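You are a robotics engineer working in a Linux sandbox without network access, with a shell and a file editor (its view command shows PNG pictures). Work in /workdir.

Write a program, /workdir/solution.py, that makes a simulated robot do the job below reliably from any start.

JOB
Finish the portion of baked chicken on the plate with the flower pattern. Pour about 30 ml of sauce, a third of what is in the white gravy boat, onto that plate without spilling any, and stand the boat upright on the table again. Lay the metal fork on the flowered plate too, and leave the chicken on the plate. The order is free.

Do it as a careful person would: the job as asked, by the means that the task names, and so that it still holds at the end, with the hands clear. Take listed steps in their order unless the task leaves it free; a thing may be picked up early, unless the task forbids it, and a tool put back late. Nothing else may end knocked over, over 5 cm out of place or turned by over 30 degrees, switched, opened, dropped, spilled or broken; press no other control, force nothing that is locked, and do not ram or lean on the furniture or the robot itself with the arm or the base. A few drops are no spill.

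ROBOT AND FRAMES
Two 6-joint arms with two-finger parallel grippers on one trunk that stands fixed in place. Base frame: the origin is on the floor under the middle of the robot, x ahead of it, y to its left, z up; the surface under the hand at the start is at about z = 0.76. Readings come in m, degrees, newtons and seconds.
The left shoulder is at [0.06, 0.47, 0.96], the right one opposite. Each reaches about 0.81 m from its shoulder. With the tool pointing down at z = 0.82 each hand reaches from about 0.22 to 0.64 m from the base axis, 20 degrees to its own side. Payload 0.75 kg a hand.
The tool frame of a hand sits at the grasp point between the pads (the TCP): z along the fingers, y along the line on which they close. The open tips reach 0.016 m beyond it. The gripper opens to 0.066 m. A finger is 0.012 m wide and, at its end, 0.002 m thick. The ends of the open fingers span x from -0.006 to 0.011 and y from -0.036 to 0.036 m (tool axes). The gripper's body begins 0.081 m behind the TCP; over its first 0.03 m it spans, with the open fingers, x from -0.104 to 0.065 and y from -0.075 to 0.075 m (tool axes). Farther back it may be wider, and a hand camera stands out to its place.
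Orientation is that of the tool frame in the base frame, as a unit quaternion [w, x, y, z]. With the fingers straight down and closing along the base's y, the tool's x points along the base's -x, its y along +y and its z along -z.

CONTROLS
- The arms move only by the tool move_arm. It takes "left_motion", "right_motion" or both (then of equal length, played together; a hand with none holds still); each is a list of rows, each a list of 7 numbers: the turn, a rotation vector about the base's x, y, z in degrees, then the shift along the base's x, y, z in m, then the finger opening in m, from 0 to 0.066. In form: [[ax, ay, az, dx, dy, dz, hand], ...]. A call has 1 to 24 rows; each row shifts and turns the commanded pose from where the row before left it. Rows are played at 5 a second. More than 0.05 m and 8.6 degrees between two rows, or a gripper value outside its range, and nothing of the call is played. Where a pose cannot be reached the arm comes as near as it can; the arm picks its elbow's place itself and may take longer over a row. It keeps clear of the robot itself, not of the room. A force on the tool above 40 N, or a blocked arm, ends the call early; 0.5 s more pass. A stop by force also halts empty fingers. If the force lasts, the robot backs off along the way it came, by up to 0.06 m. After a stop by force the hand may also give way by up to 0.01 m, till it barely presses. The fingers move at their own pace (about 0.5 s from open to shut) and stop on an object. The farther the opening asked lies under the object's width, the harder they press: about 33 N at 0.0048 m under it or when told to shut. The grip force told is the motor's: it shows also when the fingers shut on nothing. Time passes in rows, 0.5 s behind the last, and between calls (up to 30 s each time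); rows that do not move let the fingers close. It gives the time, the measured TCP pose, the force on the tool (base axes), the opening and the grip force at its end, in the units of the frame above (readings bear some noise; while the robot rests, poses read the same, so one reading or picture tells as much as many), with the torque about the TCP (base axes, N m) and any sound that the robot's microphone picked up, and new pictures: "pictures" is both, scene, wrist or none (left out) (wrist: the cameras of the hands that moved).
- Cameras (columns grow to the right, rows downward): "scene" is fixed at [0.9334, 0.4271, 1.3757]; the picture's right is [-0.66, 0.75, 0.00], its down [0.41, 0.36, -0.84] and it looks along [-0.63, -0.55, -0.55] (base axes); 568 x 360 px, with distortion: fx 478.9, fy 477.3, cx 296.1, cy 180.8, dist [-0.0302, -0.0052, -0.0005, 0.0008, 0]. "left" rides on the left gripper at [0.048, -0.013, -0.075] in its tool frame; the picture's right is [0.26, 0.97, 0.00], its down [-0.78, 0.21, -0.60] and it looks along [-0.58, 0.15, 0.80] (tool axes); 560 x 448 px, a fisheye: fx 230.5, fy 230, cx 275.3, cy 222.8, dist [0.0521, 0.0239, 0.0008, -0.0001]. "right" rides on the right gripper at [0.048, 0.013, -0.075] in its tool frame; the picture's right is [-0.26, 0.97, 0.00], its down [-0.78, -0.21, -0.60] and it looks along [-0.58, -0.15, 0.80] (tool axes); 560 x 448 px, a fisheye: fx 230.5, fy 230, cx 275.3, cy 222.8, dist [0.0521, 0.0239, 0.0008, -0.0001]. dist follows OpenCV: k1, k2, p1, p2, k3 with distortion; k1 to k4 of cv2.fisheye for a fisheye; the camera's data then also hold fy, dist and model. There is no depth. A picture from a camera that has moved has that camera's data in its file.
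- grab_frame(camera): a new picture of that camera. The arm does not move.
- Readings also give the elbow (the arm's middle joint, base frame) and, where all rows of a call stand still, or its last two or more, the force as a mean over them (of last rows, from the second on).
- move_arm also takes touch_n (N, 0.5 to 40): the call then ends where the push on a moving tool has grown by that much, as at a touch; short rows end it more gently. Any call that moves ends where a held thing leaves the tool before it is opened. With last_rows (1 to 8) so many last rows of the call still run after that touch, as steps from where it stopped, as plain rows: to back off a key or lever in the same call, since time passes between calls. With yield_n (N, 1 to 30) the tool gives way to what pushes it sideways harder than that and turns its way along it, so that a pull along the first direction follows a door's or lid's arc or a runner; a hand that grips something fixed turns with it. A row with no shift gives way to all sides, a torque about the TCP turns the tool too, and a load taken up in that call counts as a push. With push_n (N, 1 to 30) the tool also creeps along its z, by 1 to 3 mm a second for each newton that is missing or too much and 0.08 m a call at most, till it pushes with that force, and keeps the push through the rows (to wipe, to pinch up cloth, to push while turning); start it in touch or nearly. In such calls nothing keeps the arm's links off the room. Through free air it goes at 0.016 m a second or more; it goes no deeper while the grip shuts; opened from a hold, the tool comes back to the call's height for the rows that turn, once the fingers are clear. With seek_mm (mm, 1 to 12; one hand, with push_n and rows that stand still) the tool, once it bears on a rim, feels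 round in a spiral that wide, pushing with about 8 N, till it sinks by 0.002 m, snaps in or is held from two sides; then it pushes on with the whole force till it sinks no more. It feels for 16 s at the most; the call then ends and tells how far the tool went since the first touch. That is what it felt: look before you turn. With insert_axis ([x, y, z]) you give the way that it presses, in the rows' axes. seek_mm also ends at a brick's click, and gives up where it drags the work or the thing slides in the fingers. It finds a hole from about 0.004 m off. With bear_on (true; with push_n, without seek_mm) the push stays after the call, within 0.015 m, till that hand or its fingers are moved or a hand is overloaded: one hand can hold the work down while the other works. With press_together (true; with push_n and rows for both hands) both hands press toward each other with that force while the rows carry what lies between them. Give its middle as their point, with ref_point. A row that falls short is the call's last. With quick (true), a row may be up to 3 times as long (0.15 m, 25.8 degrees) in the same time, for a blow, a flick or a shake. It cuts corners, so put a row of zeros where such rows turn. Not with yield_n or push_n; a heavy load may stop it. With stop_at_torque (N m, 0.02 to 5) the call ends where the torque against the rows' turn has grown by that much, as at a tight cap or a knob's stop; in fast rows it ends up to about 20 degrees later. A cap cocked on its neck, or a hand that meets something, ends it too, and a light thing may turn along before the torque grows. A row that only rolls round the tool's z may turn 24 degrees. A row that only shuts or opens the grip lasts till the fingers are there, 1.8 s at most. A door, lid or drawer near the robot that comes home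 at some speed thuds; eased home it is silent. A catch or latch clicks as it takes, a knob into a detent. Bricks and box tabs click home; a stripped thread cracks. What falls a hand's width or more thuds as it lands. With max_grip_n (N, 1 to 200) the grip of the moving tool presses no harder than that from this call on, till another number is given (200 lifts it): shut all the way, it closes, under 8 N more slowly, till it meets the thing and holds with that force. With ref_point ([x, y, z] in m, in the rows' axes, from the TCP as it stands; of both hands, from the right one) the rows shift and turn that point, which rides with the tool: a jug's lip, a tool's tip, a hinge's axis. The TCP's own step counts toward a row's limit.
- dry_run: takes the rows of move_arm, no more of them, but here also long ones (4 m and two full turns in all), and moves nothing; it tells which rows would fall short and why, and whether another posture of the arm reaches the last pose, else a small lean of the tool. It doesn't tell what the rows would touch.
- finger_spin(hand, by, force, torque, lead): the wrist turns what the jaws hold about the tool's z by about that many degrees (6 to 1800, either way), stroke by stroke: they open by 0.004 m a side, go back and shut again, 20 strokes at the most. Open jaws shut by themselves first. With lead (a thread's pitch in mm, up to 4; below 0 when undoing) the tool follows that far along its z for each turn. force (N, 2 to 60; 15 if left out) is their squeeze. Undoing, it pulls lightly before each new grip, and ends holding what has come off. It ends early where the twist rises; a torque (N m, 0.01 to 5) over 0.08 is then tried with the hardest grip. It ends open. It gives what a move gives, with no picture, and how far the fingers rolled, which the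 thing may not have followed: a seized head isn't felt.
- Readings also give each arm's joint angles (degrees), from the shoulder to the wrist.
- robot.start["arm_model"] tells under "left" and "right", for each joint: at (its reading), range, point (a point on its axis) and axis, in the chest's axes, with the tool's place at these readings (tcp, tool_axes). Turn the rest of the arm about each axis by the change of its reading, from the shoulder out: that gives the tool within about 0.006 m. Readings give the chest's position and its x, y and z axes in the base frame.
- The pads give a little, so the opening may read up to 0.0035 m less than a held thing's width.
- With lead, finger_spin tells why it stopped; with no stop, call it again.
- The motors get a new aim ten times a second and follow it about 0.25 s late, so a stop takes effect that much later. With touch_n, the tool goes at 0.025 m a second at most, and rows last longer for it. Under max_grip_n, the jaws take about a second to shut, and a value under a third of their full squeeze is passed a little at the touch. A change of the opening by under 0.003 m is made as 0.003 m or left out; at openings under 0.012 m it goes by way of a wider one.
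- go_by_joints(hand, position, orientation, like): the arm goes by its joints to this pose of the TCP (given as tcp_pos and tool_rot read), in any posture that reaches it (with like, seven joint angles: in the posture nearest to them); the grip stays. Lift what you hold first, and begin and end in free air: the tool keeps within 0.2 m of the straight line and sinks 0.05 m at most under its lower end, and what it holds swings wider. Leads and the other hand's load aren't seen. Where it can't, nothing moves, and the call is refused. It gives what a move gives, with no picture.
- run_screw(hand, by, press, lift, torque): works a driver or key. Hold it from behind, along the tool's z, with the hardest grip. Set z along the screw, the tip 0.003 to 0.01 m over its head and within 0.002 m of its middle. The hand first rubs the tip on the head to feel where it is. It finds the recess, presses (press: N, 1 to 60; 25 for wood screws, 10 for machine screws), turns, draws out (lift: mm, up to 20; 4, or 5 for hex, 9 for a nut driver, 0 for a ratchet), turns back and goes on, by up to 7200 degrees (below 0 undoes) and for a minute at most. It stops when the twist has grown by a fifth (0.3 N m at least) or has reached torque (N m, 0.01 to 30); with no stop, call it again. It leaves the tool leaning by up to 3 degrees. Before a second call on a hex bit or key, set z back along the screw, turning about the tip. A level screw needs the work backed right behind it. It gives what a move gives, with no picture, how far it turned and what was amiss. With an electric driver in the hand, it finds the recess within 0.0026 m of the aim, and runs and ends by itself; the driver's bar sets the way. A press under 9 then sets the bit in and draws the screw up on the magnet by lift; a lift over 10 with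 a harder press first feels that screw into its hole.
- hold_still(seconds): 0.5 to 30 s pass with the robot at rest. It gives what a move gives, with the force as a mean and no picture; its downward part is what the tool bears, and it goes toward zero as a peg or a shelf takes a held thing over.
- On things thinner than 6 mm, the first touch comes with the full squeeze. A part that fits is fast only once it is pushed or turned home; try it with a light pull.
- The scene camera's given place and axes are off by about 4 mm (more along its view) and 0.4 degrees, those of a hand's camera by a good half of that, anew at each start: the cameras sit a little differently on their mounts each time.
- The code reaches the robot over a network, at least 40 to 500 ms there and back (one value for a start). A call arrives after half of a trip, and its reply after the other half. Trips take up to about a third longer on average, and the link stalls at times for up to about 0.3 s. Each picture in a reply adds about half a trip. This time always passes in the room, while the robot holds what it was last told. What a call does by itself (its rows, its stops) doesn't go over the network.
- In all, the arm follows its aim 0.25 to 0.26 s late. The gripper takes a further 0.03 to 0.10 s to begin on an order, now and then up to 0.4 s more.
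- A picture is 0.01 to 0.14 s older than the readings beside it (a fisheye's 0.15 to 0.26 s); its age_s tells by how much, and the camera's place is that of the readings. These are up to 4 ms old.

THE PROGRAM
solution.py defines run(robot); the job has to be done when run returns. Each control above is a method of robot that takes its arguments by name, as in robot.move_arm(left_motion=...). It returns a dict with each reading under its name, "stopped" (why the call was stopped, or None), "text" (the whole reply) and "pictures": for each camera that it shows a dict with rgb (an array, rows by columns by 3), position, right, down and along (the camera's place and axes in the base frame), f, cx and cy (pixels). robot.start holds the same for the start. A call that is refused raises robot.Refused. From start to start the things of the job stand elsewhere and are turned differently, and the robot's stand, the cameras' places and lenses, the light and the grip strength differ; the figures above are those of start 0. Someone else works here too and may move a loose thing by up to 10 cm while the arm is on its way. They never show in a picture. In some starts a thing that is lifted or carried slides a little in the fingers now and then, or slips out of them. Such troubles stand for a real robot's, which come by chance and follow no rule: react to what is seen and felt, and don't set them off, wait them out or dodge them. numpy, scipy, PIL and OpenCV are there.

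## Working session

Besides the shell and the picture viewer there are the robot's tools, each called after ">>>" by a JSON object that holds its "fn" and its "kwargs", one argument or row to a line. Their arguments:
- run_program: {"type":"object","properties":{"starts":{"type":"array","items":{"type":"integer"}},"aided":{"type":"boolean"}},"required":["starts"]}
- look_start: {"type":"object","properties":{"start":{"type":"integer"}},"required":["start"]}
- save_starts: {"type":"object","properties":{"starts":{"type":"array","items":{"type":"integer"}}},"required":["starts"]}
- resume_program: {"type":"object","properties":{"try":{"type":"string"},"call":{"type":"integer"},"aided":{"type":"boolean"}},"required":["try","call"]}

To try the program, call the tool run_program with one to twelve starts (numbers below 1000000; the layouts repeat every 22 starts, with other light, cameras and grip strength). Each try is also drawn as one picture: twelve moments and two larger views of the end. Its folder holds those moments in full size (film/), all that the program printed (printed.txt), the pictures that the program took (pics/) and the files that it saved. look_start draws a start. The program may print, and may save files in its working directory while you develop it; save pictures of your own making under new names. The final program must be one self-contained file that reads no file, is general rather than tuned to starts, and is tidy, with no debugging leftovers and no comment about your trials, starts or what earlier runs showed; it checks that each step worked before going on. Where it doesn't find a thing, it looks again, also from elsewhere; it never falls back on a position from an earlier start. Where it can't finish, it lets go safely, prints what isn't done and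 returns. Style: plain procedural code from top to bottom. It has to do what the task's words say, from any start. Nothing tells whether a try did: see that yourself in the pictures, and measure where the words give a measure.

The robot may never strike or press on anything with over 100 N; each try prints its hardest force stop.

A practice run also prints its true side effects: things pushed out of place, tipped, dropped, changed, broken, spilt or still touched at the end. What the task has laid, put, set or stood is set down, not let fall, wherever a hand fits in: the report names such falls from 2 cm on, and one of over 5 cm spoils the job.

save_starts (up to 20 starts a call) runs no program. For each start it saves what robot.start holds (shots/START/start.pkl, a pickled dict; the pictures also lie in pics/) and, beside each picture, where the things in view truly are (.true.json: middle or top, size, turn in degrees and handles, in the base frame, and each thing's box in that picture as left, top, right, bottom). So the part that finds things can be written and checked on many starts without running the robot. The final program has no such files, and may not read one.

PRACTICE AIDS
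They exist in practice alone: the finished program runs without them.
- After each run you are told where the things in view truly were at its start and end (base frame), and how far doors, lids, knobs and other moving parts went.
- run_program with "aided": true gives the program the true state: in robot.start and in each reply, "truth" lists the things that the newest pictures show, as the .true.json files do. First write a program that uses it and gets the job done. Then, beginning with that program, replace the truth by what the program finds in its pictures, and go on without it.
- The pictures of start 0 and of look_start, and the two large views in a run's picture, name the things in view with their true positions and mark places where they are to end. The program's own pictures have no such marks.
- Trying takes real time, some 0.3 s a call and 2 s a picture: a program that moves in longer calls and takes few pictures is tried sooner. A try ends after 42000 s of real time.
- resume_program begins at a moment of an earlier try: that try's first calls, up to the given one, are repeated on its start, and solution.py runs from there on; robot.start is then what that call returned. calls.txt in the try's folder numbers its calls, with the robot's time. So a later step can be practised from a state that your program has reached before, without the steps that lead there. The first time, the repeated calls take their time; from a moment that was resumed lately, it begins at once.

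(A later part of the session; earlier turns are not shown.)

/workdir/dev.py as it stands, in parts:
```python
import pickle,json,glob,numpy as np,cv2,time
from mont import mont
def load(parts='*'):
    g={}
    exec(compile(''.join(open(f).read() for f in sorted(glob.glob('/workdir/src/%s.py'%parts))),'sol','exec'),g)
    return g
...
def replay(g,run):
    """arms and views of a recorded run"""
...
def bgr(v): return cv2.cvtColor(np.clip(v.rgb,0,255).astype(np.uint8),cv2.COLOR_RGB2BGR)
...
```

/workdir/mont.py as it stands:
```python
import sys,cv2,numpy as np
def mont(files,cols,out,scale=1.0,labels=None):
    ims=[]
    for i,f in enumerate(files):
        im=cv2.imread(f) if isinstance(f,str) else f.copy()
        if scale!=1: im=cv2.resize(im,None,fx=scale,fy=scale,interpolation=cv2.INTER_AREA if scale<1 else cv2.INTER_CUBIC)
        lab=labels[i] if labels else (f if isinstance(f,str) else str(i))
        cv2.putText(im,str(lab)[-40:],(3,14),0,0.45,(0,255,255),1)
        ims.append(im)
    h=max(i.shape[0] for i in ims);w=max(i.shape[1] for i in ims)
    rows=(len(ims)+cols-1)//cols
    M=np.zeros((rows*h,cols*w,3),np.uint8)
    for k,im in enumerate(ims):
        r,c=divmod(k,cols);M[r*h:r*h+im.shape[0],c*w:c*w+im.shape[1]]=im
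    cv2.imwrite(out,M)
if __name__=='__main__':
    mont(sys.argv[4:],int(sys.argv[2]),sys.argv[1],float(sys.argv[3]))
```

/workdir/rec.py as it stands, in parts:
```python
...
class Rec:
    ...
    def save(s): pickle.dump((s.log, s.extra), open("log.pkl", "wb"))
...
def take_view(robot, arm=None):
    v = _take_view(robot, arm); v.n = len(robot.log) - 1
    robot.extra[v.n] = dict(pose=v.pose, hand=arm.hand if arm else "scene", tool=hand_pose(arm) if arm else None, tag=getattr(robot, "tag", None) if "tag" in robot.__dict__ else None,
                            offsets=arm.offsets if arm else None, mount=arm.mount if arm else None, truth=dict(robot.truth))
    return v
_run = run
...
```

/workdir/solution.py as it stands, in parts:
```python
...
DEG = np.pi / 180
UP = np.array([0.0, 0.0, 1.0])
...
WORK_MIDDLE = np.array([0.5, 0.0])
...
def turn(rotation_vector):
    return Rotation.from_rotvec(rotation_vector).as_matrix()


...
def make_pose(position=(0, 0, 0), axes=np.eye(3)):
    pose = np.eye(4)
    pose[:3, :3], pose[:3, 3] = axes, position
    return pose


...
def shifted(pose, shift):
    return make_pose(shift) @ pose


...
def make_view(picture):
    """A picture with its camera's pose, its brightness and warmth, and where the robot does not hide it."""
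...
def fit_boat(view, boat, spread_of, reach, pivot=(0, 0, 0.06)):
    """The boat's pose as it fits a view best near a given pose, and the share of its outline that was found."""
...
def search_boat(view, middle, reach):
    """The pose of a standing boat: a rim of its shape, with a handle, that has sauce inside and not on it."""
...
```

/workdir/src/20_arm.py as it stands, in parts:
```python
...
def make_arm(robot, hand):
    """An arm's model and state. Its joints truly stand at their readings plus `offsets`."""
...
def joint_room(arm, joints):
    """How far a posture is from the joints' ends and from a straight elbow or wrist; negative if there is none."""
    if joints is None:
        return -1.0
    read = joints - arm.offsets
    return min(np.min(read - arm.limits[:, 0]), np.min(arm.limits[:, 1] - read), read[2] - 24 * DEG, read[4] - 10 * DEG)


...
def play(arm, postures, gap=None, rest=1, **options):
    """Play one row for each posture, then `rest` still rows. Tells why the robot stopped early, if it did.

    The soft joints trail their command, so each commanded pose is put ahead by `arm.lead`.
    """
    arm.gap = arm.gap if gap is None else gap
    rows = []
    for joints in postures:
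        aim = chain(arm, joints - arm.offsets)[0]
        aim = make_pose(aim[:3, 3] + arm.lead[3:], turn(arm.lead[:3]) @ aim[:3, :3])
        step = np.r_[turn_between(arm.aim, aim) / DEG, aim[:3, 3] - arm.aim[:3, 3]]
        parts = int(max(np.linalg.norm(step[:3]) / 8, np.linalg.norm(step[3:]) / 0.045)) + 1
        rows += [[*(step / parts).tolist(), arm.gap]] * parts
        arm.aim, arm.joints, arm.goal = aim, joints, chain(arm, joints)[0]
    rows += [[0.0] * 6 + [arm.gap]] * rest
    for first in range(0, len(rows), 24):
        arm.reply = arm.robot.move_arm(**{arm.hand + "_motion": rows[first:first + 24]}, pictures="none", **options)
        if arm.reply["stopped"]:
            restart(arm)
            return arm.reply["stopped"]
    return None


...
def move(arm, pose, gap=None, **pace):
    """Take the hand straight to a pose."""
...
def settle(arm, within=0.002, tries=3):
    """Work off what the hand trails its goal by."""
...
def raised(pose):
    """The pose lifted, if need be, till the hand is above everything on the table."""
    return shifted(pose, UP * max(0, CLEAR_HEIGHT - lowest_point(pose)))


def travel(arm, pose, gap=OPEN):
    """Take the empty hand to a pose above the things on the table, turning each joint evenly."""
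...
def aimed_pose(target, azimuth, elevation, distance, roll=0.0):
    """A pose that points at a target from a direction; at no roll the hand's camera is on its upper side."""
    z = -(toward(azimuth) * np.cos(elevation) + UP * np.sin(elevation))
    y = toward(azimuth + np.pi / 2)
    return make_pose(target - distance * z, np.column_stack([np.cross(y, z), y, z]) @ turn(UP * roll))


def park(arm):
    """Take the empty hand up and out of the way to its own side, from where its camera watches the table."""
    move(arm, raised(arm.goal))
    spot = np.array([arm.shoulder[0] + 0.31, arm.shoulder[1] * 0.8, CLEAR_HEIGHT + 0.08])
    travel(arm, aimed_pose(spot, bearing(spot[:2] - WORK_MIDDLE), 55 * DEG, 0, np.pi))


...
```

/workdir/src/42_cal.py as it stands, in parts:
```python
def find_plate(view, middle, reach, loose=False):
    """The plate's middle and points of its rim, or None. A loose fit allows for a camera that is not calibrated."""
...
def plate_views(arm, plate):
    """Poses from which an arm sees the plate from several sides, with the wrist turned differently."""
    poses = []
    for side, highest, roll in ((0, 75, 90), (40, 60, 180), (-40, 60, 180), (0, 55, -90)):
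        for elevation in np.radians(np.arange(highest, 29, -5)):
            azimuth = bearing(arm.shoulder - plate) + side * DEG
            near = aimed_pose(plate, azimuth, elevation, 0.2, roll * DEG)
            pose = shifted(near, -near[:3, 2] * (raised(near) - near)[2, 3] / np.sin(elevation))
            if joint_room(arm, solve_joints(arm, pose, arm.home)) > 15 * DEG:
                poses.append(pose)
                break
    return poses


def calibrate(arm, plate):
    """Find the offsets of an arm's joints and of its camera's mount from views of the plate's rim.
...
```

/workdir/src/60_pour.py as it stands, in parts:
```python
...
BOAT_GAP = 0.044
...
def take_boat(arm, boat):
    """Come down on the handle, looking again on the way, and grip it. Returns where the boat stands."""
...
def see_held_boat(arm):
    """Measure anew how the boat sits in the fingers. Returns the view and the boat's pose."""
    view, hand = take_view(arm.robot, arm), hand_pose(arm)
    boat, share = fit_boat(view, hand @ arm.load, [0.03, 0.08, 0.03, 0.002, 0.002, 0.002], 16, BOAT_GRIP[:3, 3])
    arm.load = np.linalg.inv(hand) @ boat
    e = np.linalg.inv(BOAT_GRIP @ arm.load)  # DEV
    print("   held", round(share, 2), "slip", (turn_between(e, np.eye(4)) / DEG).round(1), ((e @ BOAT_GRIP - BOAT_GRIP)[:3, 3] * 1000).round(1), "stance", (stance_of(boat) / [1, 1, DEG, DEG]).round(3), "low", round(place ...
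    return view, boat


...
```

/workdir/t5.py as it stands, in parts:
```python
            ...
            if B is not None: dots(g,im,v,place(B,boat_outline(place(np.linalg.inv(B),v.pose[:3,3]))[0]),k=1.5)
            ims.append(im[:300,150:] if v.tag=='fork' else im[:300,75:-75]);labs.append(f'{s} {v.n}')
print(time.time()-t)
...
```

>>> {"fn": "run_program", "kwargs": {
  "starts": [1,3,9],
  "aided": true
}}

```text
start 1: the program crashed; ended at 99 s after 50 calls; force stops 0; side effects: gravy boat is still touched; picture: runs/007_start1/film.png
truly, at the start (base frame, m): gravy boat middle [0.34, 0.165, 0.797], turned 90.0 degrees; flowered plate middle [0.54, 0.05, 0.771], turned 90.0 degrees; table top [0.58, 0.2, 0.76], turned 90.0 degrees; dinner fork middle [0.346, -0.065, 0.768], turned -89.0 degrees; pepper mill middle [0.41, -0.195, 0.85], turned 90.0 degrees; salt shaker middle [0.32, -0.2, 0.804], turned 90.0 degrees; tumbler middle [0.54, -0.22, 0.806], turned 90.0 degrees; baked chicken thigh middle [0.589, 0.023, 0.789]; lump of baked cheese with spinach middle [0.431, 0.326, 0.769]; baked cheese curd middle [0.46, 0.342, 0.768]; spinach clump middle [0.438, 0.377, 0.768]; dinner plate middle [0.43, -0.4, 0.779], turned 90.0 degrees; tumbler middle [0.655, -0.21, 0.806], turned 90.0 degrees; dinner plate middle [0.43, -0.4, 0.772], turned 90.0 degrees; baked cheese curd middle [0.508, 0.348, 0.767]; baked chicken thigh middle [0.582, 0.321, 0.776]
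truly, at the end (base frame, m): gravy boat middle [0.339, 0.168, 0.81], turned 90.0 degrees; flowered plate middle [0.54, 0.05, 0.771], turned 90.0 degrees; table top [0.58, 0.2, 0.76], turned 90.0 degrees; dinner fork middle [0.346, -0.065, 0.768], turned -89.0 degrees; lump of baked cheese with spinach middle [0.431, 0.326, 0.769]; baked cheese curd middle [0.46, 0.342, 0.768]; spinach clump middle [0.438, 0.377, 0.768]; baked cheese curd middle [0.508, 0.348, 0.767]; spinach clump middle [0.526, 0.384, 0.769]; baked chicken thigh middle [0.582, 0.321, 0.776]; baked chicken thigh middle [0.5, 0.445, 0.776]; spinach clump middle [0.556, 0.409, 0.772]; foil-lined baking pan middle [0.598, 0.351, 0.788], turned -10.0 degrees; pepper mill middle [0.41, -0.195, 0.85], turned 90.0 degrees; dinner plate middle [0.43, -0.4, 0.779], turned 90.0 degrees; dinner plate middle [0.43, -0.4, 0.772], turned 90.0 degrees
   plate 0.73 1.0 120 [0.5409 0.0462 0.7828]
   plate 0.66 0.92 111 [0.5467 0.0539 0.779 ]
   plate 0.58 0.84 101 [0.5486 0.0474 0.7857]
   plate 0.59 0.89 107 [0.5422 0.05   0.7751]
   plate 0.66 0.88 106 [0.5406 0.0458 0.7795]
   cal left 4 cost 5.3 [-0.4  0.  -0.3  1.7  0.3  1.8] [ 2.  -0.6 -1.1] [0.5392 0.0458 0.7814]
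   plate 0.66 0.9 108 [0.5456 0.053  0.7839]
   plate 0.65 0.91 107 [0.5478 0.0487 0.7824]
   plate 0.63 0.86 103 [0.536  0.0502 0.778 ]
   plate 0.67 0.82 99 [0.5363 0.0522 0.7806]
   cal right 4 cost 19.7 [-0.   0.3 -0.5 -0.4  1.4  1.2] [-2.9  2.  -3.1] [0.537  0.0436 0.7811]
   mill 1.16 [ 0.405 -0.203  0.76 ]
   boat 0.82 0.64 [np.float64(0.97), np.float64(0.77)] [0.3404 0.1565 0.7615] -89.7
   boat 0.83 0.68 [np.float64(0.88), np.float64(0.71)] [0.3395 0.1573 0.7598] -89.9
[ 0.5098  0.0863 -1.0101  0.4189] 5.5720933868643
   near 0.88 [0.6 2.  1.5] [-0.1 -0.2 -0.2]
   near 0.85 [0.5 0.9 0.4] [ 0.  -0.4 -0.2]
   near 0.91 [-0.1  0.5 -0. ] [ 0.2 -0.3  0.4]
   grip 0.0132 28.4
   held 0.95 slip [ 0.4 -0.1  0.4] [-0.8  1.3 -0.4] stance [  0.341   0.065 -89.338  -0.308] low 0.002 gap 0.0132
   held 0.44 slip [ 0.5  3.3 -1. ] [-4.5  0.3 -2.1] stance [  0.333   0.059 -91.912   3.569] low 0.0246 gap 0.0132
   held 0.94 slip [ 1.  16.2 -1.1] [-5.   0.3 -1.9] stance [  0.34    0.061 -89.517  12.646] low 0.0036 gap 0.0132
Traceback (most recent call last):
  File "solution.py", line 830, in run
    try: _run(robot)
         ~~~~^^^^^^^
  File "solution.py", line 789, in run
    travel(R, raised(aimed_pose(lip, -85 * DEG, 50 * DEG, 0.17, np.pi)))
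    ~~~~~~^^^^^^^^^^^^^^^^^^^^^^^^^^^^^^^^^^^^^^^^^^^^^^^^^^^^^^^^^^^^^^
  File "solution.py", line 260, in travel
    raise Trouble(f"the {arm.hand} arm cannot reach where it has to go")
<run_path>.Trouble: the right arm cannot reach where it has to go

start 3: the program crashed; ended at 50 s after 22 calls; force stops 1, the hardest at 40 N; side effects: none; picture: runs/007_start3/film.png
truly, at the start (base frame, m): gravy boat middle [0.34, 0.215, 0.797], turned 90.0 degrees; flowered plate middle [0.54, 0.1, 0.771], turned 90.0 degrees; table top [0.58, 0.25, 0.76], turned 90.0 degrees; dinner fork middle [0.389, -0.087, 0.768], turned 180.0 degrees; lump of baked cheese with spinach middle [0.431, 0.376, 0.769]; baked cheese curd middle [0.46, 0.392, 0.768]; spinach clump middle [0.438, 0.427, 0.768]; baked cheese curd middle [0.508, 0.398, 0.767]; pepper mill middle [0.41, -0.145, 0.85], turned 90.0 degrees; salt shaker middle [0.32, -0.15, 0.804], turned 90.0 degrees; baked chicken thigh middle [0.582, 0.371, 0.776]; spinach clump middle [0.526, 0.434, 0.769]; foil-lined baking pan middle [0.598, 0.401, 0.788], turned -10.0 degrees; lump of baked cheese with spinach middle [0.441, 0.497, 0.767]; baked chicken thigh middle [0.5, 0.495, 0.776]; spinach clump middle [0.556, 0.459, 0.772]
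truly, at the end (base frame, m): gravy boat middle [0.34, 0.215, 0.797], turned 90.0 degrees; flowered plate middle [0.54, 0.1, 0.771], turned 90.0 degrees; table top [0.58, 0.25, 0.76], turned 90.0 degrees; dinner fork middle [0.389, -0.087, 0.768], turned 180.0 degrees; pepper mill middle [0.41, -0.145, 0.85], turned 90.0 degrees; salt shaker middle [0.32, -0.15, 0.804], turned 90.0 degrees; baked chicken thigh middle [0.589, 0.073, 0.789]; lump of baked cheese with spinach middle [0.431, 0.376, 0.769]; spinach clump middle [0.438, 0.427, 0.768]; baked cheese curd middle [0.46, 0.392, 0.768]; tumbler middle [0.54, -0.17, 0.806], turned 90.0 degrees; baked cheese curd middle [0.508, 0.398, 0.767]; lump of baked cheese with spinach middle [0.441, 0.497, 0.767]; spinach clump middle [0.526, 0.434, 0.769]; baked chicken thigh middle [0.5, 0.495, 0.776]; spinach clump middle [0.556, 0.459, 0.772]
   plate 0.31 0.67 58 [0.5486 0.1012 0.7834]
   plate 0.57 0.93 99 [0.5338 0.0963 0.7786]
   plate 0.65 0.83 93 [0.5343 0.1025 0.7733]
   plate 0.57 0.9 108 [0.5375 0.0933 0.7857]
   plate 0.67 0.9 108 [0.537  0.0983 0.7789]
   cal left 4 cost 6.2 [ 0.  -0.1  0.1 -1.7 -0.6  1.5] [-0.3  0.4 -0.7] [0.5452 0.1039 0.7816]
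   plate 0.62 0.88 106 [0.5353 0.112  0.7855]
   plate 0.37 0.87 90 [0.5433 0.1108 0.798 ]
Traceback (most recent call last):
  File "solution.py", line 830, in run
    try: _run(robot)
         ~~~~^^^^^^^
  File "solution.py", line 770, in run
    p = calibrate(a, plate); park(a)
  File "solution.py", line 557, in calibrate
    travel(arm, pose)
    ~~~~~~^^^^^^^^^^^
  File "solution.py", line 273, in travel
    raise Trouble(f"the {arm.hand} arm was stopped: {stopped}")
<run_path>.Trouble: the right arm was stopped: stopped in row 18 (right hand): the force on the tool passed its limit at 40 N (the readings are from after the stop); the commanded pose is now the measured one

start 9: the program crashed; ended at 115 s after 51 calls; force stops 0; side effects: gravy boat is still touched; picture: runs/007_start9/film.png
truly, at the start (base frame, m): gravy boat middle [0.39, 0.165, 0.797], turned 90.0 degrees; flowered plate middle [0.59, 0.05, 0.771], turned 90.0 degrees; table top [0.63, 0.2, 0.76], turned 90.0 degrees; dinner fork middle [0.424, -0.119, 0.768], turned -175.0 degrees; salt shaker middle [0.37, -0.2, 0.804], turned 90.0 degrees; pepper mill middle [0.46, -0.195, 0.85], turned 90.0 degrees; lump of baked cheese with spinach middle [0.481, 0.326, 0.769]; baked cheese curd middle [0.51, 0.342, 0.768]; spinach clump middle [0.488, 0.377, 0.768]; baked cheese curd middle [0.558, 0.348, 0.767]; lump of baked cheese with spinach middle [0.491, 0.447, 0.767]; spinach clump middle [0.576, 0.384, 0.769]; baked chicken thigh middle [0.632, 0.321, 0.776]; baked chicken thigh middle [0.55, 0.445, 0.776]; spinach clump middle [0.606, 0.409, 0.772]; foil-lined baking pan middle [0.648, 0.351, 0.788], turned -10.0 degrees
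truly, at the end (base frame, m): gravy boat middle [0.394, 0.168, 0.809], turned 91.0 degrees; flowered plate middle [0.59, 0.05, 0.771], turned 90.0 degrees; table top [0.63, 0.2, 0.76], turned 90.0 degrees; dinner fork middle [0.424, -0.119, 0.768], turned -175.0 degrees; lump of baked cheese with spinach middle [0.481, 0.326, 0.769]; baked cheese curd middle [0.51, 0.342, 0.768]; spinach clump middle [0.488, 0.377, 0.768]; baked cheese curd middle [0.558, 0.348, 0.767]; lump of baked cheese with spinach middle [0.491, 0.447, 0.767]; spinach clump middle [0.576, 0.384, 0.769]; baked chicken thigh middle [0.632, 0.321, 0.776]; baked chicken thigh middle [0.55, 0.445, 0.776]; spinach clump middle [0.606, 0.409, 0.772]; foil-lined baking pan middle [0.648, 0.351, 0.788], turned -10.0 degrees; pepper mill middle [0.46, -0.195, 0.85], turned 90.0 degrees; dinner plate middle [0.48, -0.4, 0.779], turned 90.0 degrees
   plate 0.75 1.0 120 [0.5874 0.0493 0.7736]
   plate 0.57 0.91 109 [0.5992 0.0688 0.7705]
   plate 0.43 0.86 103 [0.6092 0.0656 0.7861]
   plate 0.32 0.93 103 [0.5836 0.0647 0.7593]
   plate 0.42 0.89 107 [0.5903 0.0606 0.7633]
   cal left 4 cost 16.1 [-0.5 -0.1 -0.1  3.8 -2.4  7.1] [ 0.8  1.3 -3.7] [0.5955 0.041  0.7813]
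   plate 0.41 0.84 101 [0.5842 0.0647 0.7887]
   plate 0.25 0.77 89 [0.5955 0.0642 0.8014]
   plate 0.45 0.85 102 [0.5768 0.0628 0.7718]
   plate 0.47 0.79 80 [0.5887 0.062  0.7906]
   cal right 4 cost 28.6 [-0.2  0.2 -0.1 -2.9  1.8  0.7] [-0.2 -2.  -1.1] [0.5923 0.0387 0.7816]
   mill 0.86 [ 0.462 -0.197  0.76 ]
   boat 0.81 0.61 [np.float64(0.94), np.float64(0.75)] [0.3971 0.1514 0.7605] -90.2
   boat 0.84 0.64 [np.float64(0.92), np.float64(0.71)] [0.3963 0.155  0.7608] -90.4
[ 0.555   0.0704 -0.8789  0.4189] 5.728999016431236
   near 0.92 [0.5 1.  1.6] [-0.  -0.2 -0. ]
   near 0.89 [0.2 0.9 0.8] [-0.1  0.1  0.4]
   near 0.91 [0.7 0.3 0.4] [ 0.1 -0.2 -0.2]
   grip 0.0133 33.2
   held 0.98 slip [ 0.2 -0.7 -0.3] [-0.9 -0.2 -0.2] stance [  0.398   0.061 -90.223  -0.531] low 0.0035 gap 0.0133
   held 0.83 slip [ 1.1  9.4 -0.9] [-3.5 -0.3 -0.9] stance [  0.392   0.057 -91.311  10.247] low 0.0069 gap 0.0133
   held 0.48 slip [-0.4 10.8  1.7] [-5.4 -0.7 -1.7] stance [  0.409   0.061 -87.342   1.416] low 0.0272 gap 0.0133
Traceback (most recent call last):
  File "solution.py", line 830, in run
    try: _run(robot)
         ~~~~^^^^^^^
  File "solution.py", line 789, in run
    travel(R, raised(aimed_pose(lip, -85 * DEG, 50 * DEG, 0.17, np.pi)))
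    ~~~~~~^^^^^^^^^^^^^^^^^^^^^^^^^^^^^^^^^^^^^^^^^^^^^^^^^^^^^^^^^^^^^^
  File "solution.py", line 260, in travel
    raise Trouble(f"the {arm.hand} arm cannot reach where it has to go")
<run_path>.Trouble: the right arm cannot reach where it has to go
```

```bash
cd /workdir
cat > t11.py <<'E'
from dev import *
g=load();globals().update(g)
log,arms,V=replay(g,'007_start3')
for name,kw,r in log[-7:]:
    if name=='move_arm':print(len(list(kw.values())[0]),r['right_tcp_pos'],r['right_ft_force'],r['right_joint angles'],r['stopped'])
ims=[];labs=[]
for s in (1,9):
    log,arms,V=replay(g,f'007_start{s}')
    W=[v for v in V if v.tag in('boat','held')][-4:]
    for v in W:
        ims.append(bgr(v)[:330,60:500]);labs.append(f'{s} {v.n}');print(v.truth['gravy boat'])
mont(ims,4,'v/a.png',1,labs)
E
python3 t11.py; ls runs/007_start1/film
```

```text
2 [0.3708, -0.3773, 1.0717] [5.9, 0.0, 0.2] [-3.6, -14.4, 0.0, 110.2, 34.9, 78.7, -79.5] None
15 [0.3707, -0.3773, 1.0719] [5.3, 0.9, 0.1] [-3.7, -14.5, 0.0, 110.2, 34.9, 78.7, -79.5] None
19 [0.4537, -0.0059, 1.0221] [-15.2, -17.5, -5.5] [49.5, 34.0, 0.0, 51.5, 0.8, 67.0, -90.5] None
13 [0.5434, -0.0967, 1.0214] [-27.9, -13.8, -8.5] [26.7, 43.1, 0.0, 40.0, 36.3, 80.1, -64.4] None
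23 [0.4046, 0.0289, 0.998] [-12.8, -25.7, -9.8] [60.7, 44.5, 0.0, 36.0, -16.5, 83.2, 30.4] stopped in row 18 (right hand): the force on the tool passed its limit at 40 N (the readings are from after the stop); the commanded pose is now the measured one
{'name': 'gravy boat', 'centre': [0.34, 0.165, 0.797], 'size': [0.2, 0.093, 0.075], 'yaw': 90.0, 'tilt': 0, 'foot_top_z': [0.76, 0.835], 'handles': [[0.34, 0.261, 0.809]]}
{'name': 'gravy boat', 'centre': [0.34, 0.165, 0.798], 'size': [0.2, 0.093, 0.075], 'yaw': 90.0, 'tilt': 0, 'foot_top_z': [0.76, 0.835], 'handles': [[0.34, 0.261, 0.809]]}
{'name': 'gravy boat', 'centre': [0.337, 0.165, 0.81], 'size': [0.2, 0.093, 0.075], 'yaw': 89.0, 'tilt': 13, 'foot_top_z': [0.75, 0.87], 'handles': [[0.339, 0.256, 0.844]]}
{'name': 'gravy boat', 'centre': [0.339, 0.168, 0.81], 'size': [0.2, 0.093, 0.075], 'yaw': 90.0, 'tilt': 13, 'foot_top_z': [0.751, 0.869], 'handles': [[0.339, 0.258, 0.843]]}
{'name': 'gravy boat', 'centre': [0.39, 0.165, 0.797], 'size': [0.2, 0.093, 0.075], 'yaw': 90.0, 'tilt': 0, 'foot_top_z': [0.76, 0.835], 'handles': [[0.39, 0.261, 0.809]]}
{'name': 'gravy boat', 'centre': [0.39, 0.165, 0.798], 'size': [0.2, 0.093, 0.075], 'yaw': 90.0, 'tilt': 0, 'foot_top_z': [0.76, 0.835], 'handles': [[0.391, 0.261, 0.809]]}
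{'name': 'gravy boat', 'centre': [0.387, 0.167, 0.809], 'size': [0.2, 0.093, 0.075], 'yaw': 89.0, 'tilt': 12, 'foot_top_z': [0.751, 0.867], 'handles': [[0.389, 0.258, 0.84]]}
{'name': 'gravy boat', 'centre': [0.394, 0.168, 0.809], 'size': [0.2, 0.093, 0.075], 'yaw': 91.0, 'tilt': 12, 'foot_top_z': [0.75, 0.868], 'handles': [[0.392, 0.259, 0.84]]}
00_0s.png
01_13s.png
02_14s.png
03_25s.png
04_31s.png
05_45s.png
06_55s.png
07_66s.png
08_69s.png
09_82s.png
10_87s.png
11_99s.png
```

View /workdir/v/a.png

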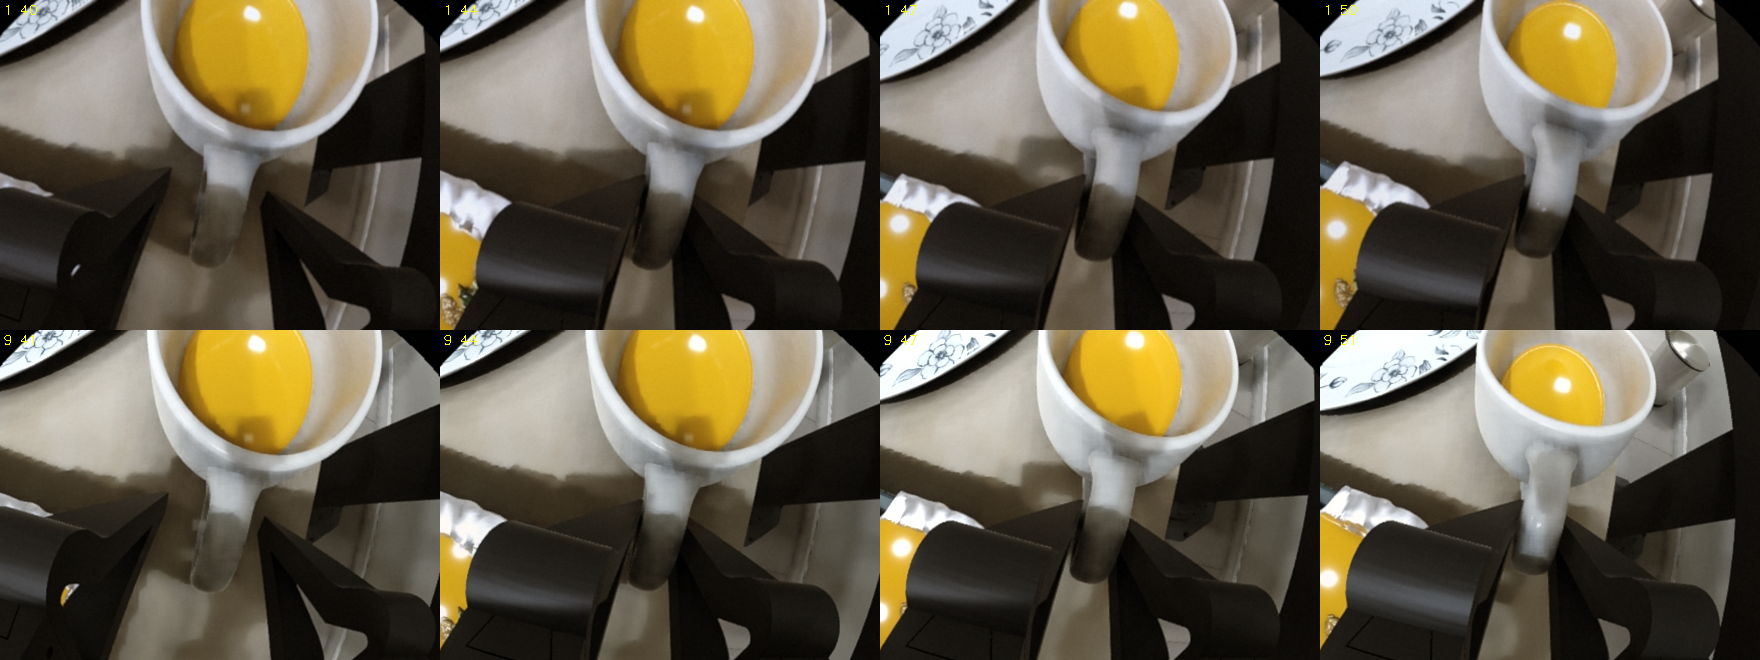

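View /workdir/runs/007_start1/film.png

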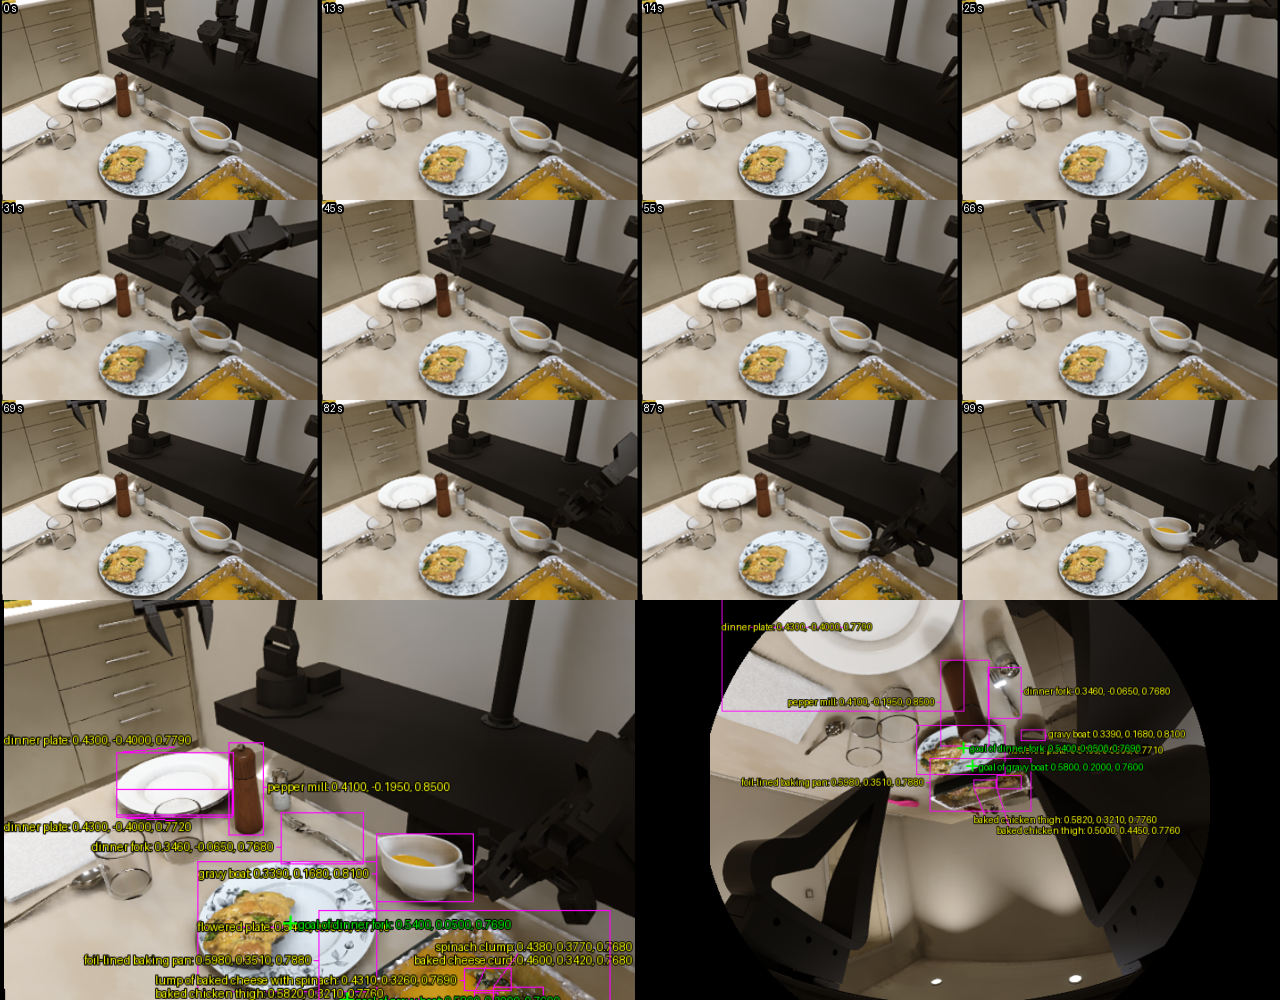

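```bash
cd /workdir
python3 - <<'E'
s=open('src/20_arm.py').read()
s=s.replace("read[2] - 24 * DEG, read[4] - 10 * DEG)","read[2] - 30 * DEG, read[4] - 10 * DEG)")
open('src/20_arm.py','w').write(s)
s=open('src/42_cal.py').read()
s=s.replace("arm.home)) > 15 * DEG","arm.home)) > 22 * DEG").replace("np.arange(highest, 29, -5)","np.arange(highest, 24, -4)")
open('src/42_cal.py','w').write(s)
s=open('src/60_pour.py').read()
s=s.replace('''    boat, share = fit_boat(view, hand @ arm.load, [0.03, 0.08, 0.03, 0.002, 0.002, 0.002], 16, BOAT_GRIP[:3, 3])
''','''    pivot, fits = BOAT_GRIP[:3, 3], []
    for droop in np.radians([0, 6, 12, -6, 18, 24]):
        guess = hand @ arm.load @ make_pose(pivot, turn([0, droop, 0])) @ make_pose(-pivot)
        fits.append(fit_boat(view, guess, [0.03, 0.06, 0.03, 0.003, 0.002, 0.003], 14, pivot))
        if fits[-1][1] > 0.85:
            break
    boat, share = max(fits, key=lambda fit: fit[1])
''')
open('src/60_pour.py','w').write(s)
E
cat > t12.py <<'E'
from dev import *
g=load();globals().update(g)
log=pickle.load(open('/workdir/runs/004_start0/log.pkl','rb'))
G=None
for i in (3,4,5,6,7,8,9,11,15,17,33):
    r=log[i][1];v=make_view(r['pictures']['left']);w,x,y,z=r['left_tool_rot'];H=make_pose(r['left_tcp_pos'],Rotation.from_quat([x,y,z,w]).as_matrix())
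    G=aimed_pose([-.078,0,.045],np.pi,55*DEG,0) if G is None else G
    B,sh=max([fit_boat(v,H@np.linalg.inv(G)@make_pose(G[:3,3],turn([0,d*DEG,0]))@make_pose(-G[:3,3]),[.04,.06,.04,.004,.004,.004],16,G[:3,3]) for d in(0,5,-5)],key=lambda f:f[1])
    G=np.linalg.inv(B)@H;print(i,round(sh,2),(G[:3,3]*1000).round(1),round(np.arctan2(G[0,2],-G[2,2])/DEG,1),r['left_finger_gap'],r['left_ft_force'])
E
python3 t12.py
cat > exp6.py <<'E'
GRIPS = {1: [(-77, 40, 30), (-74, 43, 35), (-82, 49, 30), (-82, 43, 15), (-86, 42, 15), (-84, 38, 35), (-78, 42, 45), (-84, 38, 45), (-74, 50, 45), (-90, 44, 25)]}
def run(robot):
    global BOAT_GRIP
    L = make_arm(robot, 'left'); park(L)
    plate = find_plate(take_view(robot), [0.55, 0], 0.5)[0]
    robot.tag = 'cal'
    plate = calibrate(L, plate); park(L)
    boat = search_boat(take_view(robot, L), WORK_MIDDLE, 0.35)
    travel(L, raised(boat @ BOAT_GRIP), BOAT_GAP)
    for x, z, lean in GRIPS[1]:
        robot.tag = 'boat'
        boat = search_boat(take_view(robot, L), boat[:3, 3], 0.15)
        BOAT_GRIP = aimed_pose([x / 1000, 0, z / 1000], np.pi, (90 - lean) * DEG, 0)
        print('GRIP', x, z, lean)
        boat = take_boat(L, boat); down = L.goal
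        robot.tag = 'held'
        move(L, shifted(down, UP * 0.045), speed=0.04); settle(L, 0.005, 1); see_held_boat(L)
        robot.hold_still(seconds=4); see_held_boat(L); print('   true tilt', robot.truth['gravy boat']['tilt'], L.reply['left_ft_force'], L.reply['left_wrist_torque'])
        move(L, down, speed=0.03); settle(L, 0.003, 2)
        play(L, [], gap=BOAT_GAP, rest=2)
        move(L, shifted(L.goal, UP * 0.12))
    park(L)
E
cat > mk.sh <<'E'
#!/bin/bash
# mk.sh expN.py : experiment build whose prints go to out.txt only
(cat src/*.py "$@" rec.py) > solution.py; python3 -c "import solution"
E
chmod +x mk.sh
python3 - <<'E'
s=open('/workdir/rec.py').read()
s=s.replace("    try: _run(robot)\n    finally: robot.save()","    try: _run(robot)\n    except Exception:\n        import traceback; print(traceback.format_exc()); _print('CRASH', traceback.format_exc()[-300:])\n    finally: robot.save(); _out.close()")
s=s.replace("import pickle\n","import pickle, builtins\n_print = builtins.print\nclass _Out:\n    t = ''\n    def write(s, x): s.t += x\n    def close(s): open('out.txt', 'w').write(s.t)\n_out = _Out()\ndef print(*a, **k):\n    _print(*a, **k, file=_out)\n    if a and isinstance(a[0], str) and a[0][:1] not in ' ' and SHOW: _print(*a, **k)\nSHOW = False\n")
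open('/workdir/rec.py','w').write(s)
E
./mk.sh exp6.py
```

```text
3 0.94 [-73.   -1.8  47.8] 35.3 0.066 [-9.3, 6.9, 6.2]
4 0.98 [-74.6  -4.2  45.1] 36.1 0.0082 [-4.8, 4.5, 4.6]
5 0.98 [-75.   -1.5  45.6] 37.4 0.0084 [0.0, -2.3, -12.3]
6 0.95 [-73.1  -1.5  45.4] 43.1 0.0082 [-0.9, 0.4, -16.5]
7 0.91 [-73.1  -0.9  45.8] 43.0 0.0082 [-0.4, -0.3, -16.2]
8 0.86 [-72.6  -5.2  45. ] 43.5 0.0082 [-10.3, 8.9, -1.0]
9 0.78 [-72.2  -5.1  44.9] 43.3 0.0082 [-11.6, 10.5, -5.9]
11 0.87 [-72.1  -4.6  45.3] 44.3 0.0082 [-13.1, 10.7, -7.5]
15 0.78 [-72.9  -5.4  46.2] 44.4 0.0082 [-15.7, 15.2, -7.3]
17 0.69 [-70.9  -6.   43.6] 44.3 0.0082 [-17.0, 16.8, -8.6]
33 0.82 [-73.   -4.7  44.7] 45.5 0.008 [0.0, -1.0, 2.1]
```

>>> {"fn": "run_program", "kwargs": {
  "starts": [1],
  "aided": true
}}

```text
start 1: the program ran to its end; ended at 347 s after 232 calls; force stops 0; side effects: spilled 29 ml or g; spilled 29 ml, and the words allow no drop; something was spilt; picture: runs/008_start1/film.png
truly, at the start (base frame, m): gravy boat middle [0.34, 0.165, 0.797], turned 90.0 degrees; flowered plate middle [0.54, 0.05, 0.771], turned 90.0 degrees; table top [0.58, 0.2, 0.76], turned 90.0 degrees; dinner fork middle [0.346, -0.065, 0.768], turned -89.0 degrees; pepper mill middle [0.41, -0.195, 0.85], turned 90.0 degrees; salt shaker middle [0.32, -0.2, 0.804], turned 90.0 degrees; tumbler middle [0.54, -0.22, 0.806], turned 90.0 degrees; baked chicken thigh middle [0.589, 0.023, 0.789]; lump of baked cheese with spinach middle [0.431, 0.326, 0.769]; baked cheese curd middle [0.46, 0.342, 0.768]; spinach clump middle [0.438, 0.377, 0.768]; dinner plate middle [0.43, -0.4, 0.779], turned 90.0 degrees; tumbler middle [0.655, -0.21, 0.806], turned 90.0 degrees; dinner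 plate middle [0.43, -0.4, 0.772], turned 90.0 degrees; baked cheese curd middle [0.508, 0.348, 0.767]; baked chicken thigh middle [0.582, 0.321, 0.776]
truly, at the end (base frame, m): gravy boat middle [0.361, 0.162, 0.797], turned 102.0 degrees; flowered plate middle [0.54, 0.05, 0.771], turned 90.0 degrees; table top [0.58, 0.2, 0.76], turned 90.0 degrees; dinner fork middle [0.346, -0.065, 0.768], turned -89.0 degrees; pepper mill middle [0.41, -0.195, 0.85], turned 90.0 degrees; salt shaker middle [0.32, -0.2, 0.804], turned 90.0 degrees; spinach clump middle [0.442, 0.376, 0.768]; lump of baked cheese with spinach middle [0.436, 0.324, 0.769]; tumbler middle [0.54, -0.22, 0.806], turned 90.0 degrees; baked cheese curd middle [0.463, 0.341, 0.768]; baked chicken thigh middle [0.502, 0.444, 0.776]; baked cheese curd middle [0.512, 0.347, 0.767]; spinach clump middle [0.53, 0.384, 0.769]; baked chicken thigh middle [0.589, 0.023, 0.789]; spinach clump middle [0.559, 0.409, 0.772]; baked chicken thigh middle [0.586, 0.321, 0.776]
```

```bash
cd /workdir; grep -v "plate\|near\|  boat" runs/008_start1/out.txt | cut -c1-170
```

```text
   cal left 4 cost 6.1 [-0.5 -0.  -0.2  1.7  0.2  1.7] [ 1.6 -0.7 -1.2] [0.5392 0.0457 0.7814]
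GRIP -77 40 30
   grip 0.0134 29.2
   held 0.93 slip [ 1.   0.2 -1. ] [-0.5 -1.3 -1.5] stance [  0.338   0.066 -90.682   0.345] low 0.0009 gap 0.0134
   held 0.91 slip [ 0.3 20.2 -0.3] [-4.6 -0.2 -3.6] stance [  0.338   0.06  -90.392  20.397] low 0.0046 gap 0.0134
   held 0.89 slip [ 0.  21.4  0.1] [-5.1 -0.7 -5.6] stance [  0.34    0.059 -90.025  21.568] low 0.004 gap 0.0134
   true tilt 22 [-0.8, -1.2, -13.0] [0.18, -0.21, 0.01]
GRIP -74 43 35
   grip 0.0132 29.4
   held 0.97 slip [ 2.1 -0.2  0.1] [-0.2 -1.   0.4] stance [  0.345   0.065 -88.725  -0.229] low 0.0014 gap 0.0132
   held 0.5 slip [ 0.5 21.1 -1.4] [-3.1 -1.  -3.1] stance [  0.341   0.061 -90.217  21.266] low 0.0054 gap 0.0134
   held 0.98 slip [ 1.3 22.1 -2. ] [-5.3 -1.3 -4.5] stance [  0.34    0.059 -90.674  22.292] low 0.004 gap 0.0134
   true tilt 22 [-1.9, -0.6, -10.8] [0.1, -0.08, 0.01]
GRIP -82 49 30
   grip 0.0132 28.6
   held 0.94 slip [ 1.2 -0.5  0.6] [-2.2  0.3 -2.5] stance [  0.351   0.064 -86.617  -0.099] low 0.0017 gap 0.0132
   held 0.96 slip [ 1.7 20.9 -0.9] [-7.   0.7 -4.4] stance [  0.348   0.06  -88.135  20.97 ] low 0.0042 gap 0.0132
   held 0.9 slip [ 1.8 21.7 -1.2] [-7.7 -0.4 -5.9] stance [  0.348   0.06  -88.425  21.77 ] low 0.0038 gap 0.0132
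   true tilt 22 [-0.4, -0.9, -13.0] [0.05, -0.25, 0.15]
GRIP -82 43 15
   grip 0.0134 29.1
   held 0.91 slip [ 1.2  0.5 -0.5] [-0.6 -0.3 -2.2] stance [  0.355   0.065 -85.814   0.788] low 0.001 gap 0.0134
   held 0.7 slip [ 1.7 20.6  0.2] [-3.6 -0.5 -8. ] stance [  0.356   0.06  -85.54   21.177] low 0.0073 gap 0.0134
   held 0.88 slip [ 0.7 21.8 -0.5] [-5.  -1.2 -8. ] stance [  0.354   0.06  -86.51   22.413] low 0.0042 gap 0.0134
   true tilt 22 [-0.6, -0.9, -9.5] [0.3, 0.19, -0.18]
GRIP -86 42 15
   grip 0.0134 29.0
   held 0.89 slip [ 0.6 -0.7 -0.8] [-1.3 -1.8 -3.7] stance [  0.358   0.063 -85.334  -0.265] low 0.0032 gap 0.0134
   held 0.92 slip [ 0.6 21.3 -0.5] [-3.4  0.2 -5.7] stance [  0.357   0.059 -85.38   21.584] low 0.0043 gap 0.0134
   held 0.92 slip [ 0.3 22.2 -0.6] [-3.8 -0.5 -7.3] stance [  0.358   0.059 -85.535  22.472] low 0.0039 gap 0.0134
   true tilt 22 [0.3, -0.7, -12.9] [-0.01, -0.11, -0.04]
GRIP -84 38 35
   grip 0.0132 28.3
   held 0.96 slip [0.3 0.1 0.6] [ 0.6  0.9 -0.8] stance [  0.367   0.062 -82.218  -0.08 ] low 0.0015 gap 0.0132
   held 0.95 slip [ 0.8 19.8 -0.1] [-1.6 -0.1 -4.6] stance [  0.364   0.058 -83.452  20.041] low 0.0045 gap 0.0134
   held 0.93 slip [ 0.3 21.1 -0.2] [-2.  -1.1 -7.4] stance [  0.364   0.057 -83.641  21.268] low 0.0045 gap 0.0134
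   true tilt 22 [-1.4, -0.1, -12.5] [0.23, -0.21, 0.14]
GRIP -78 42 45
   grip 0.0134 28.8
   held 0.93 slip [ 0.4 -0.   0.1] [-1.6  0.5 -2. ] stance [  0.37    0.063 -81.661  -0.292] low 0.001 gap 0.0134
   held 0.87 slip [-0.  20.2 -0.8] [-4.4  0.1 -5.7] stance [  0.366   0.057 -82.973  20.584] low 0.004 gap 0.0134
   held 0.87 slip [-0.  21.1 -0.9] [-5.4 -0.9 -7.5] stance [  0.367   0.056 -83.058  21.397] low 0.0038 gap 0.0134
   true tilt 22 [-1.7, 0.3, -11.6] [0.33, -0.11, 0.19]
GRIP -84 38 45
   grip 0.0132 28.8
   held 0.89 slip [ 0.  -0.1  0.4] [-0.4  0.9 -0.6] stance [  0.374   0.062 -80.547  -0.208] low 0.0007 gap 0.0132
   held 0.91 slip [-0.2 20.8 -0.5] [-3.4  0.5 -4.5] stance [  0.37    0.057 -81.51   20.899] low 0.0028 gap 0.0134
   held 0.91 slip [-0.2 21.3 -0.4] [-3.6  0.5 -5.8] stance [  0.37    0.056 -81.458  21.385] low 0.0029 gap 0.0134
   true tilt 22 [4.9, -1.6, -12.9] [0.12, 0.04, -0.01]
GRIP -74 50 45
   grip 0.0081 28.7
   held 0.99 slip [ 1.4 -0.2 -1.2] [-1.3 -1.5 -2.2] stance [  0.374   0.064 -80.471   0.073] low 0.0008 gap 0.0081
   held 0.86 slip [ 3.5 -0.  -1.3] [-1.8 -2.6 -3.4] stance [  0.373   0.063 -80.96    0.39 ] low 0.0475 gap 0.0084
   held 0.9 slip [ 3.8 -0.2 -1.2] [-2.  -3.7 -4.8] stance [  0.374   0.063 -80.936   0.192] low 0.0492 gap 0.0084
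   true tilt 2 [0.1, -1.0, -14.8] [0.76, -0.12, 0.19]
GRIP -90 44 25
   grip 0.0134 29.5
   held 0.94 slip [ 0.4 -0.2  0.4] [ 0.4  0.6 -0.1] stance [  0.377   0.063 -79.01   -0.209] low 0.0018 gap 0.0134
   held 0.93 slip [ 0.7 18.9 -0.1] [-3.1  0.4 -2.2] stance [  0.375   0.059 -79.466  19.095] low 0.0043 gap 0.0134
   held 0.88 slip [ 0.6 19.7 -0.3] [-3.7 -0.1 -3.6] stance [  0.375   0.059 -79.725  19.908] low 0.0038 gap 0.0134
   true tilt 20 [1.4, -2.6, -12.9] [0.04, -0.27, 0.15]
```

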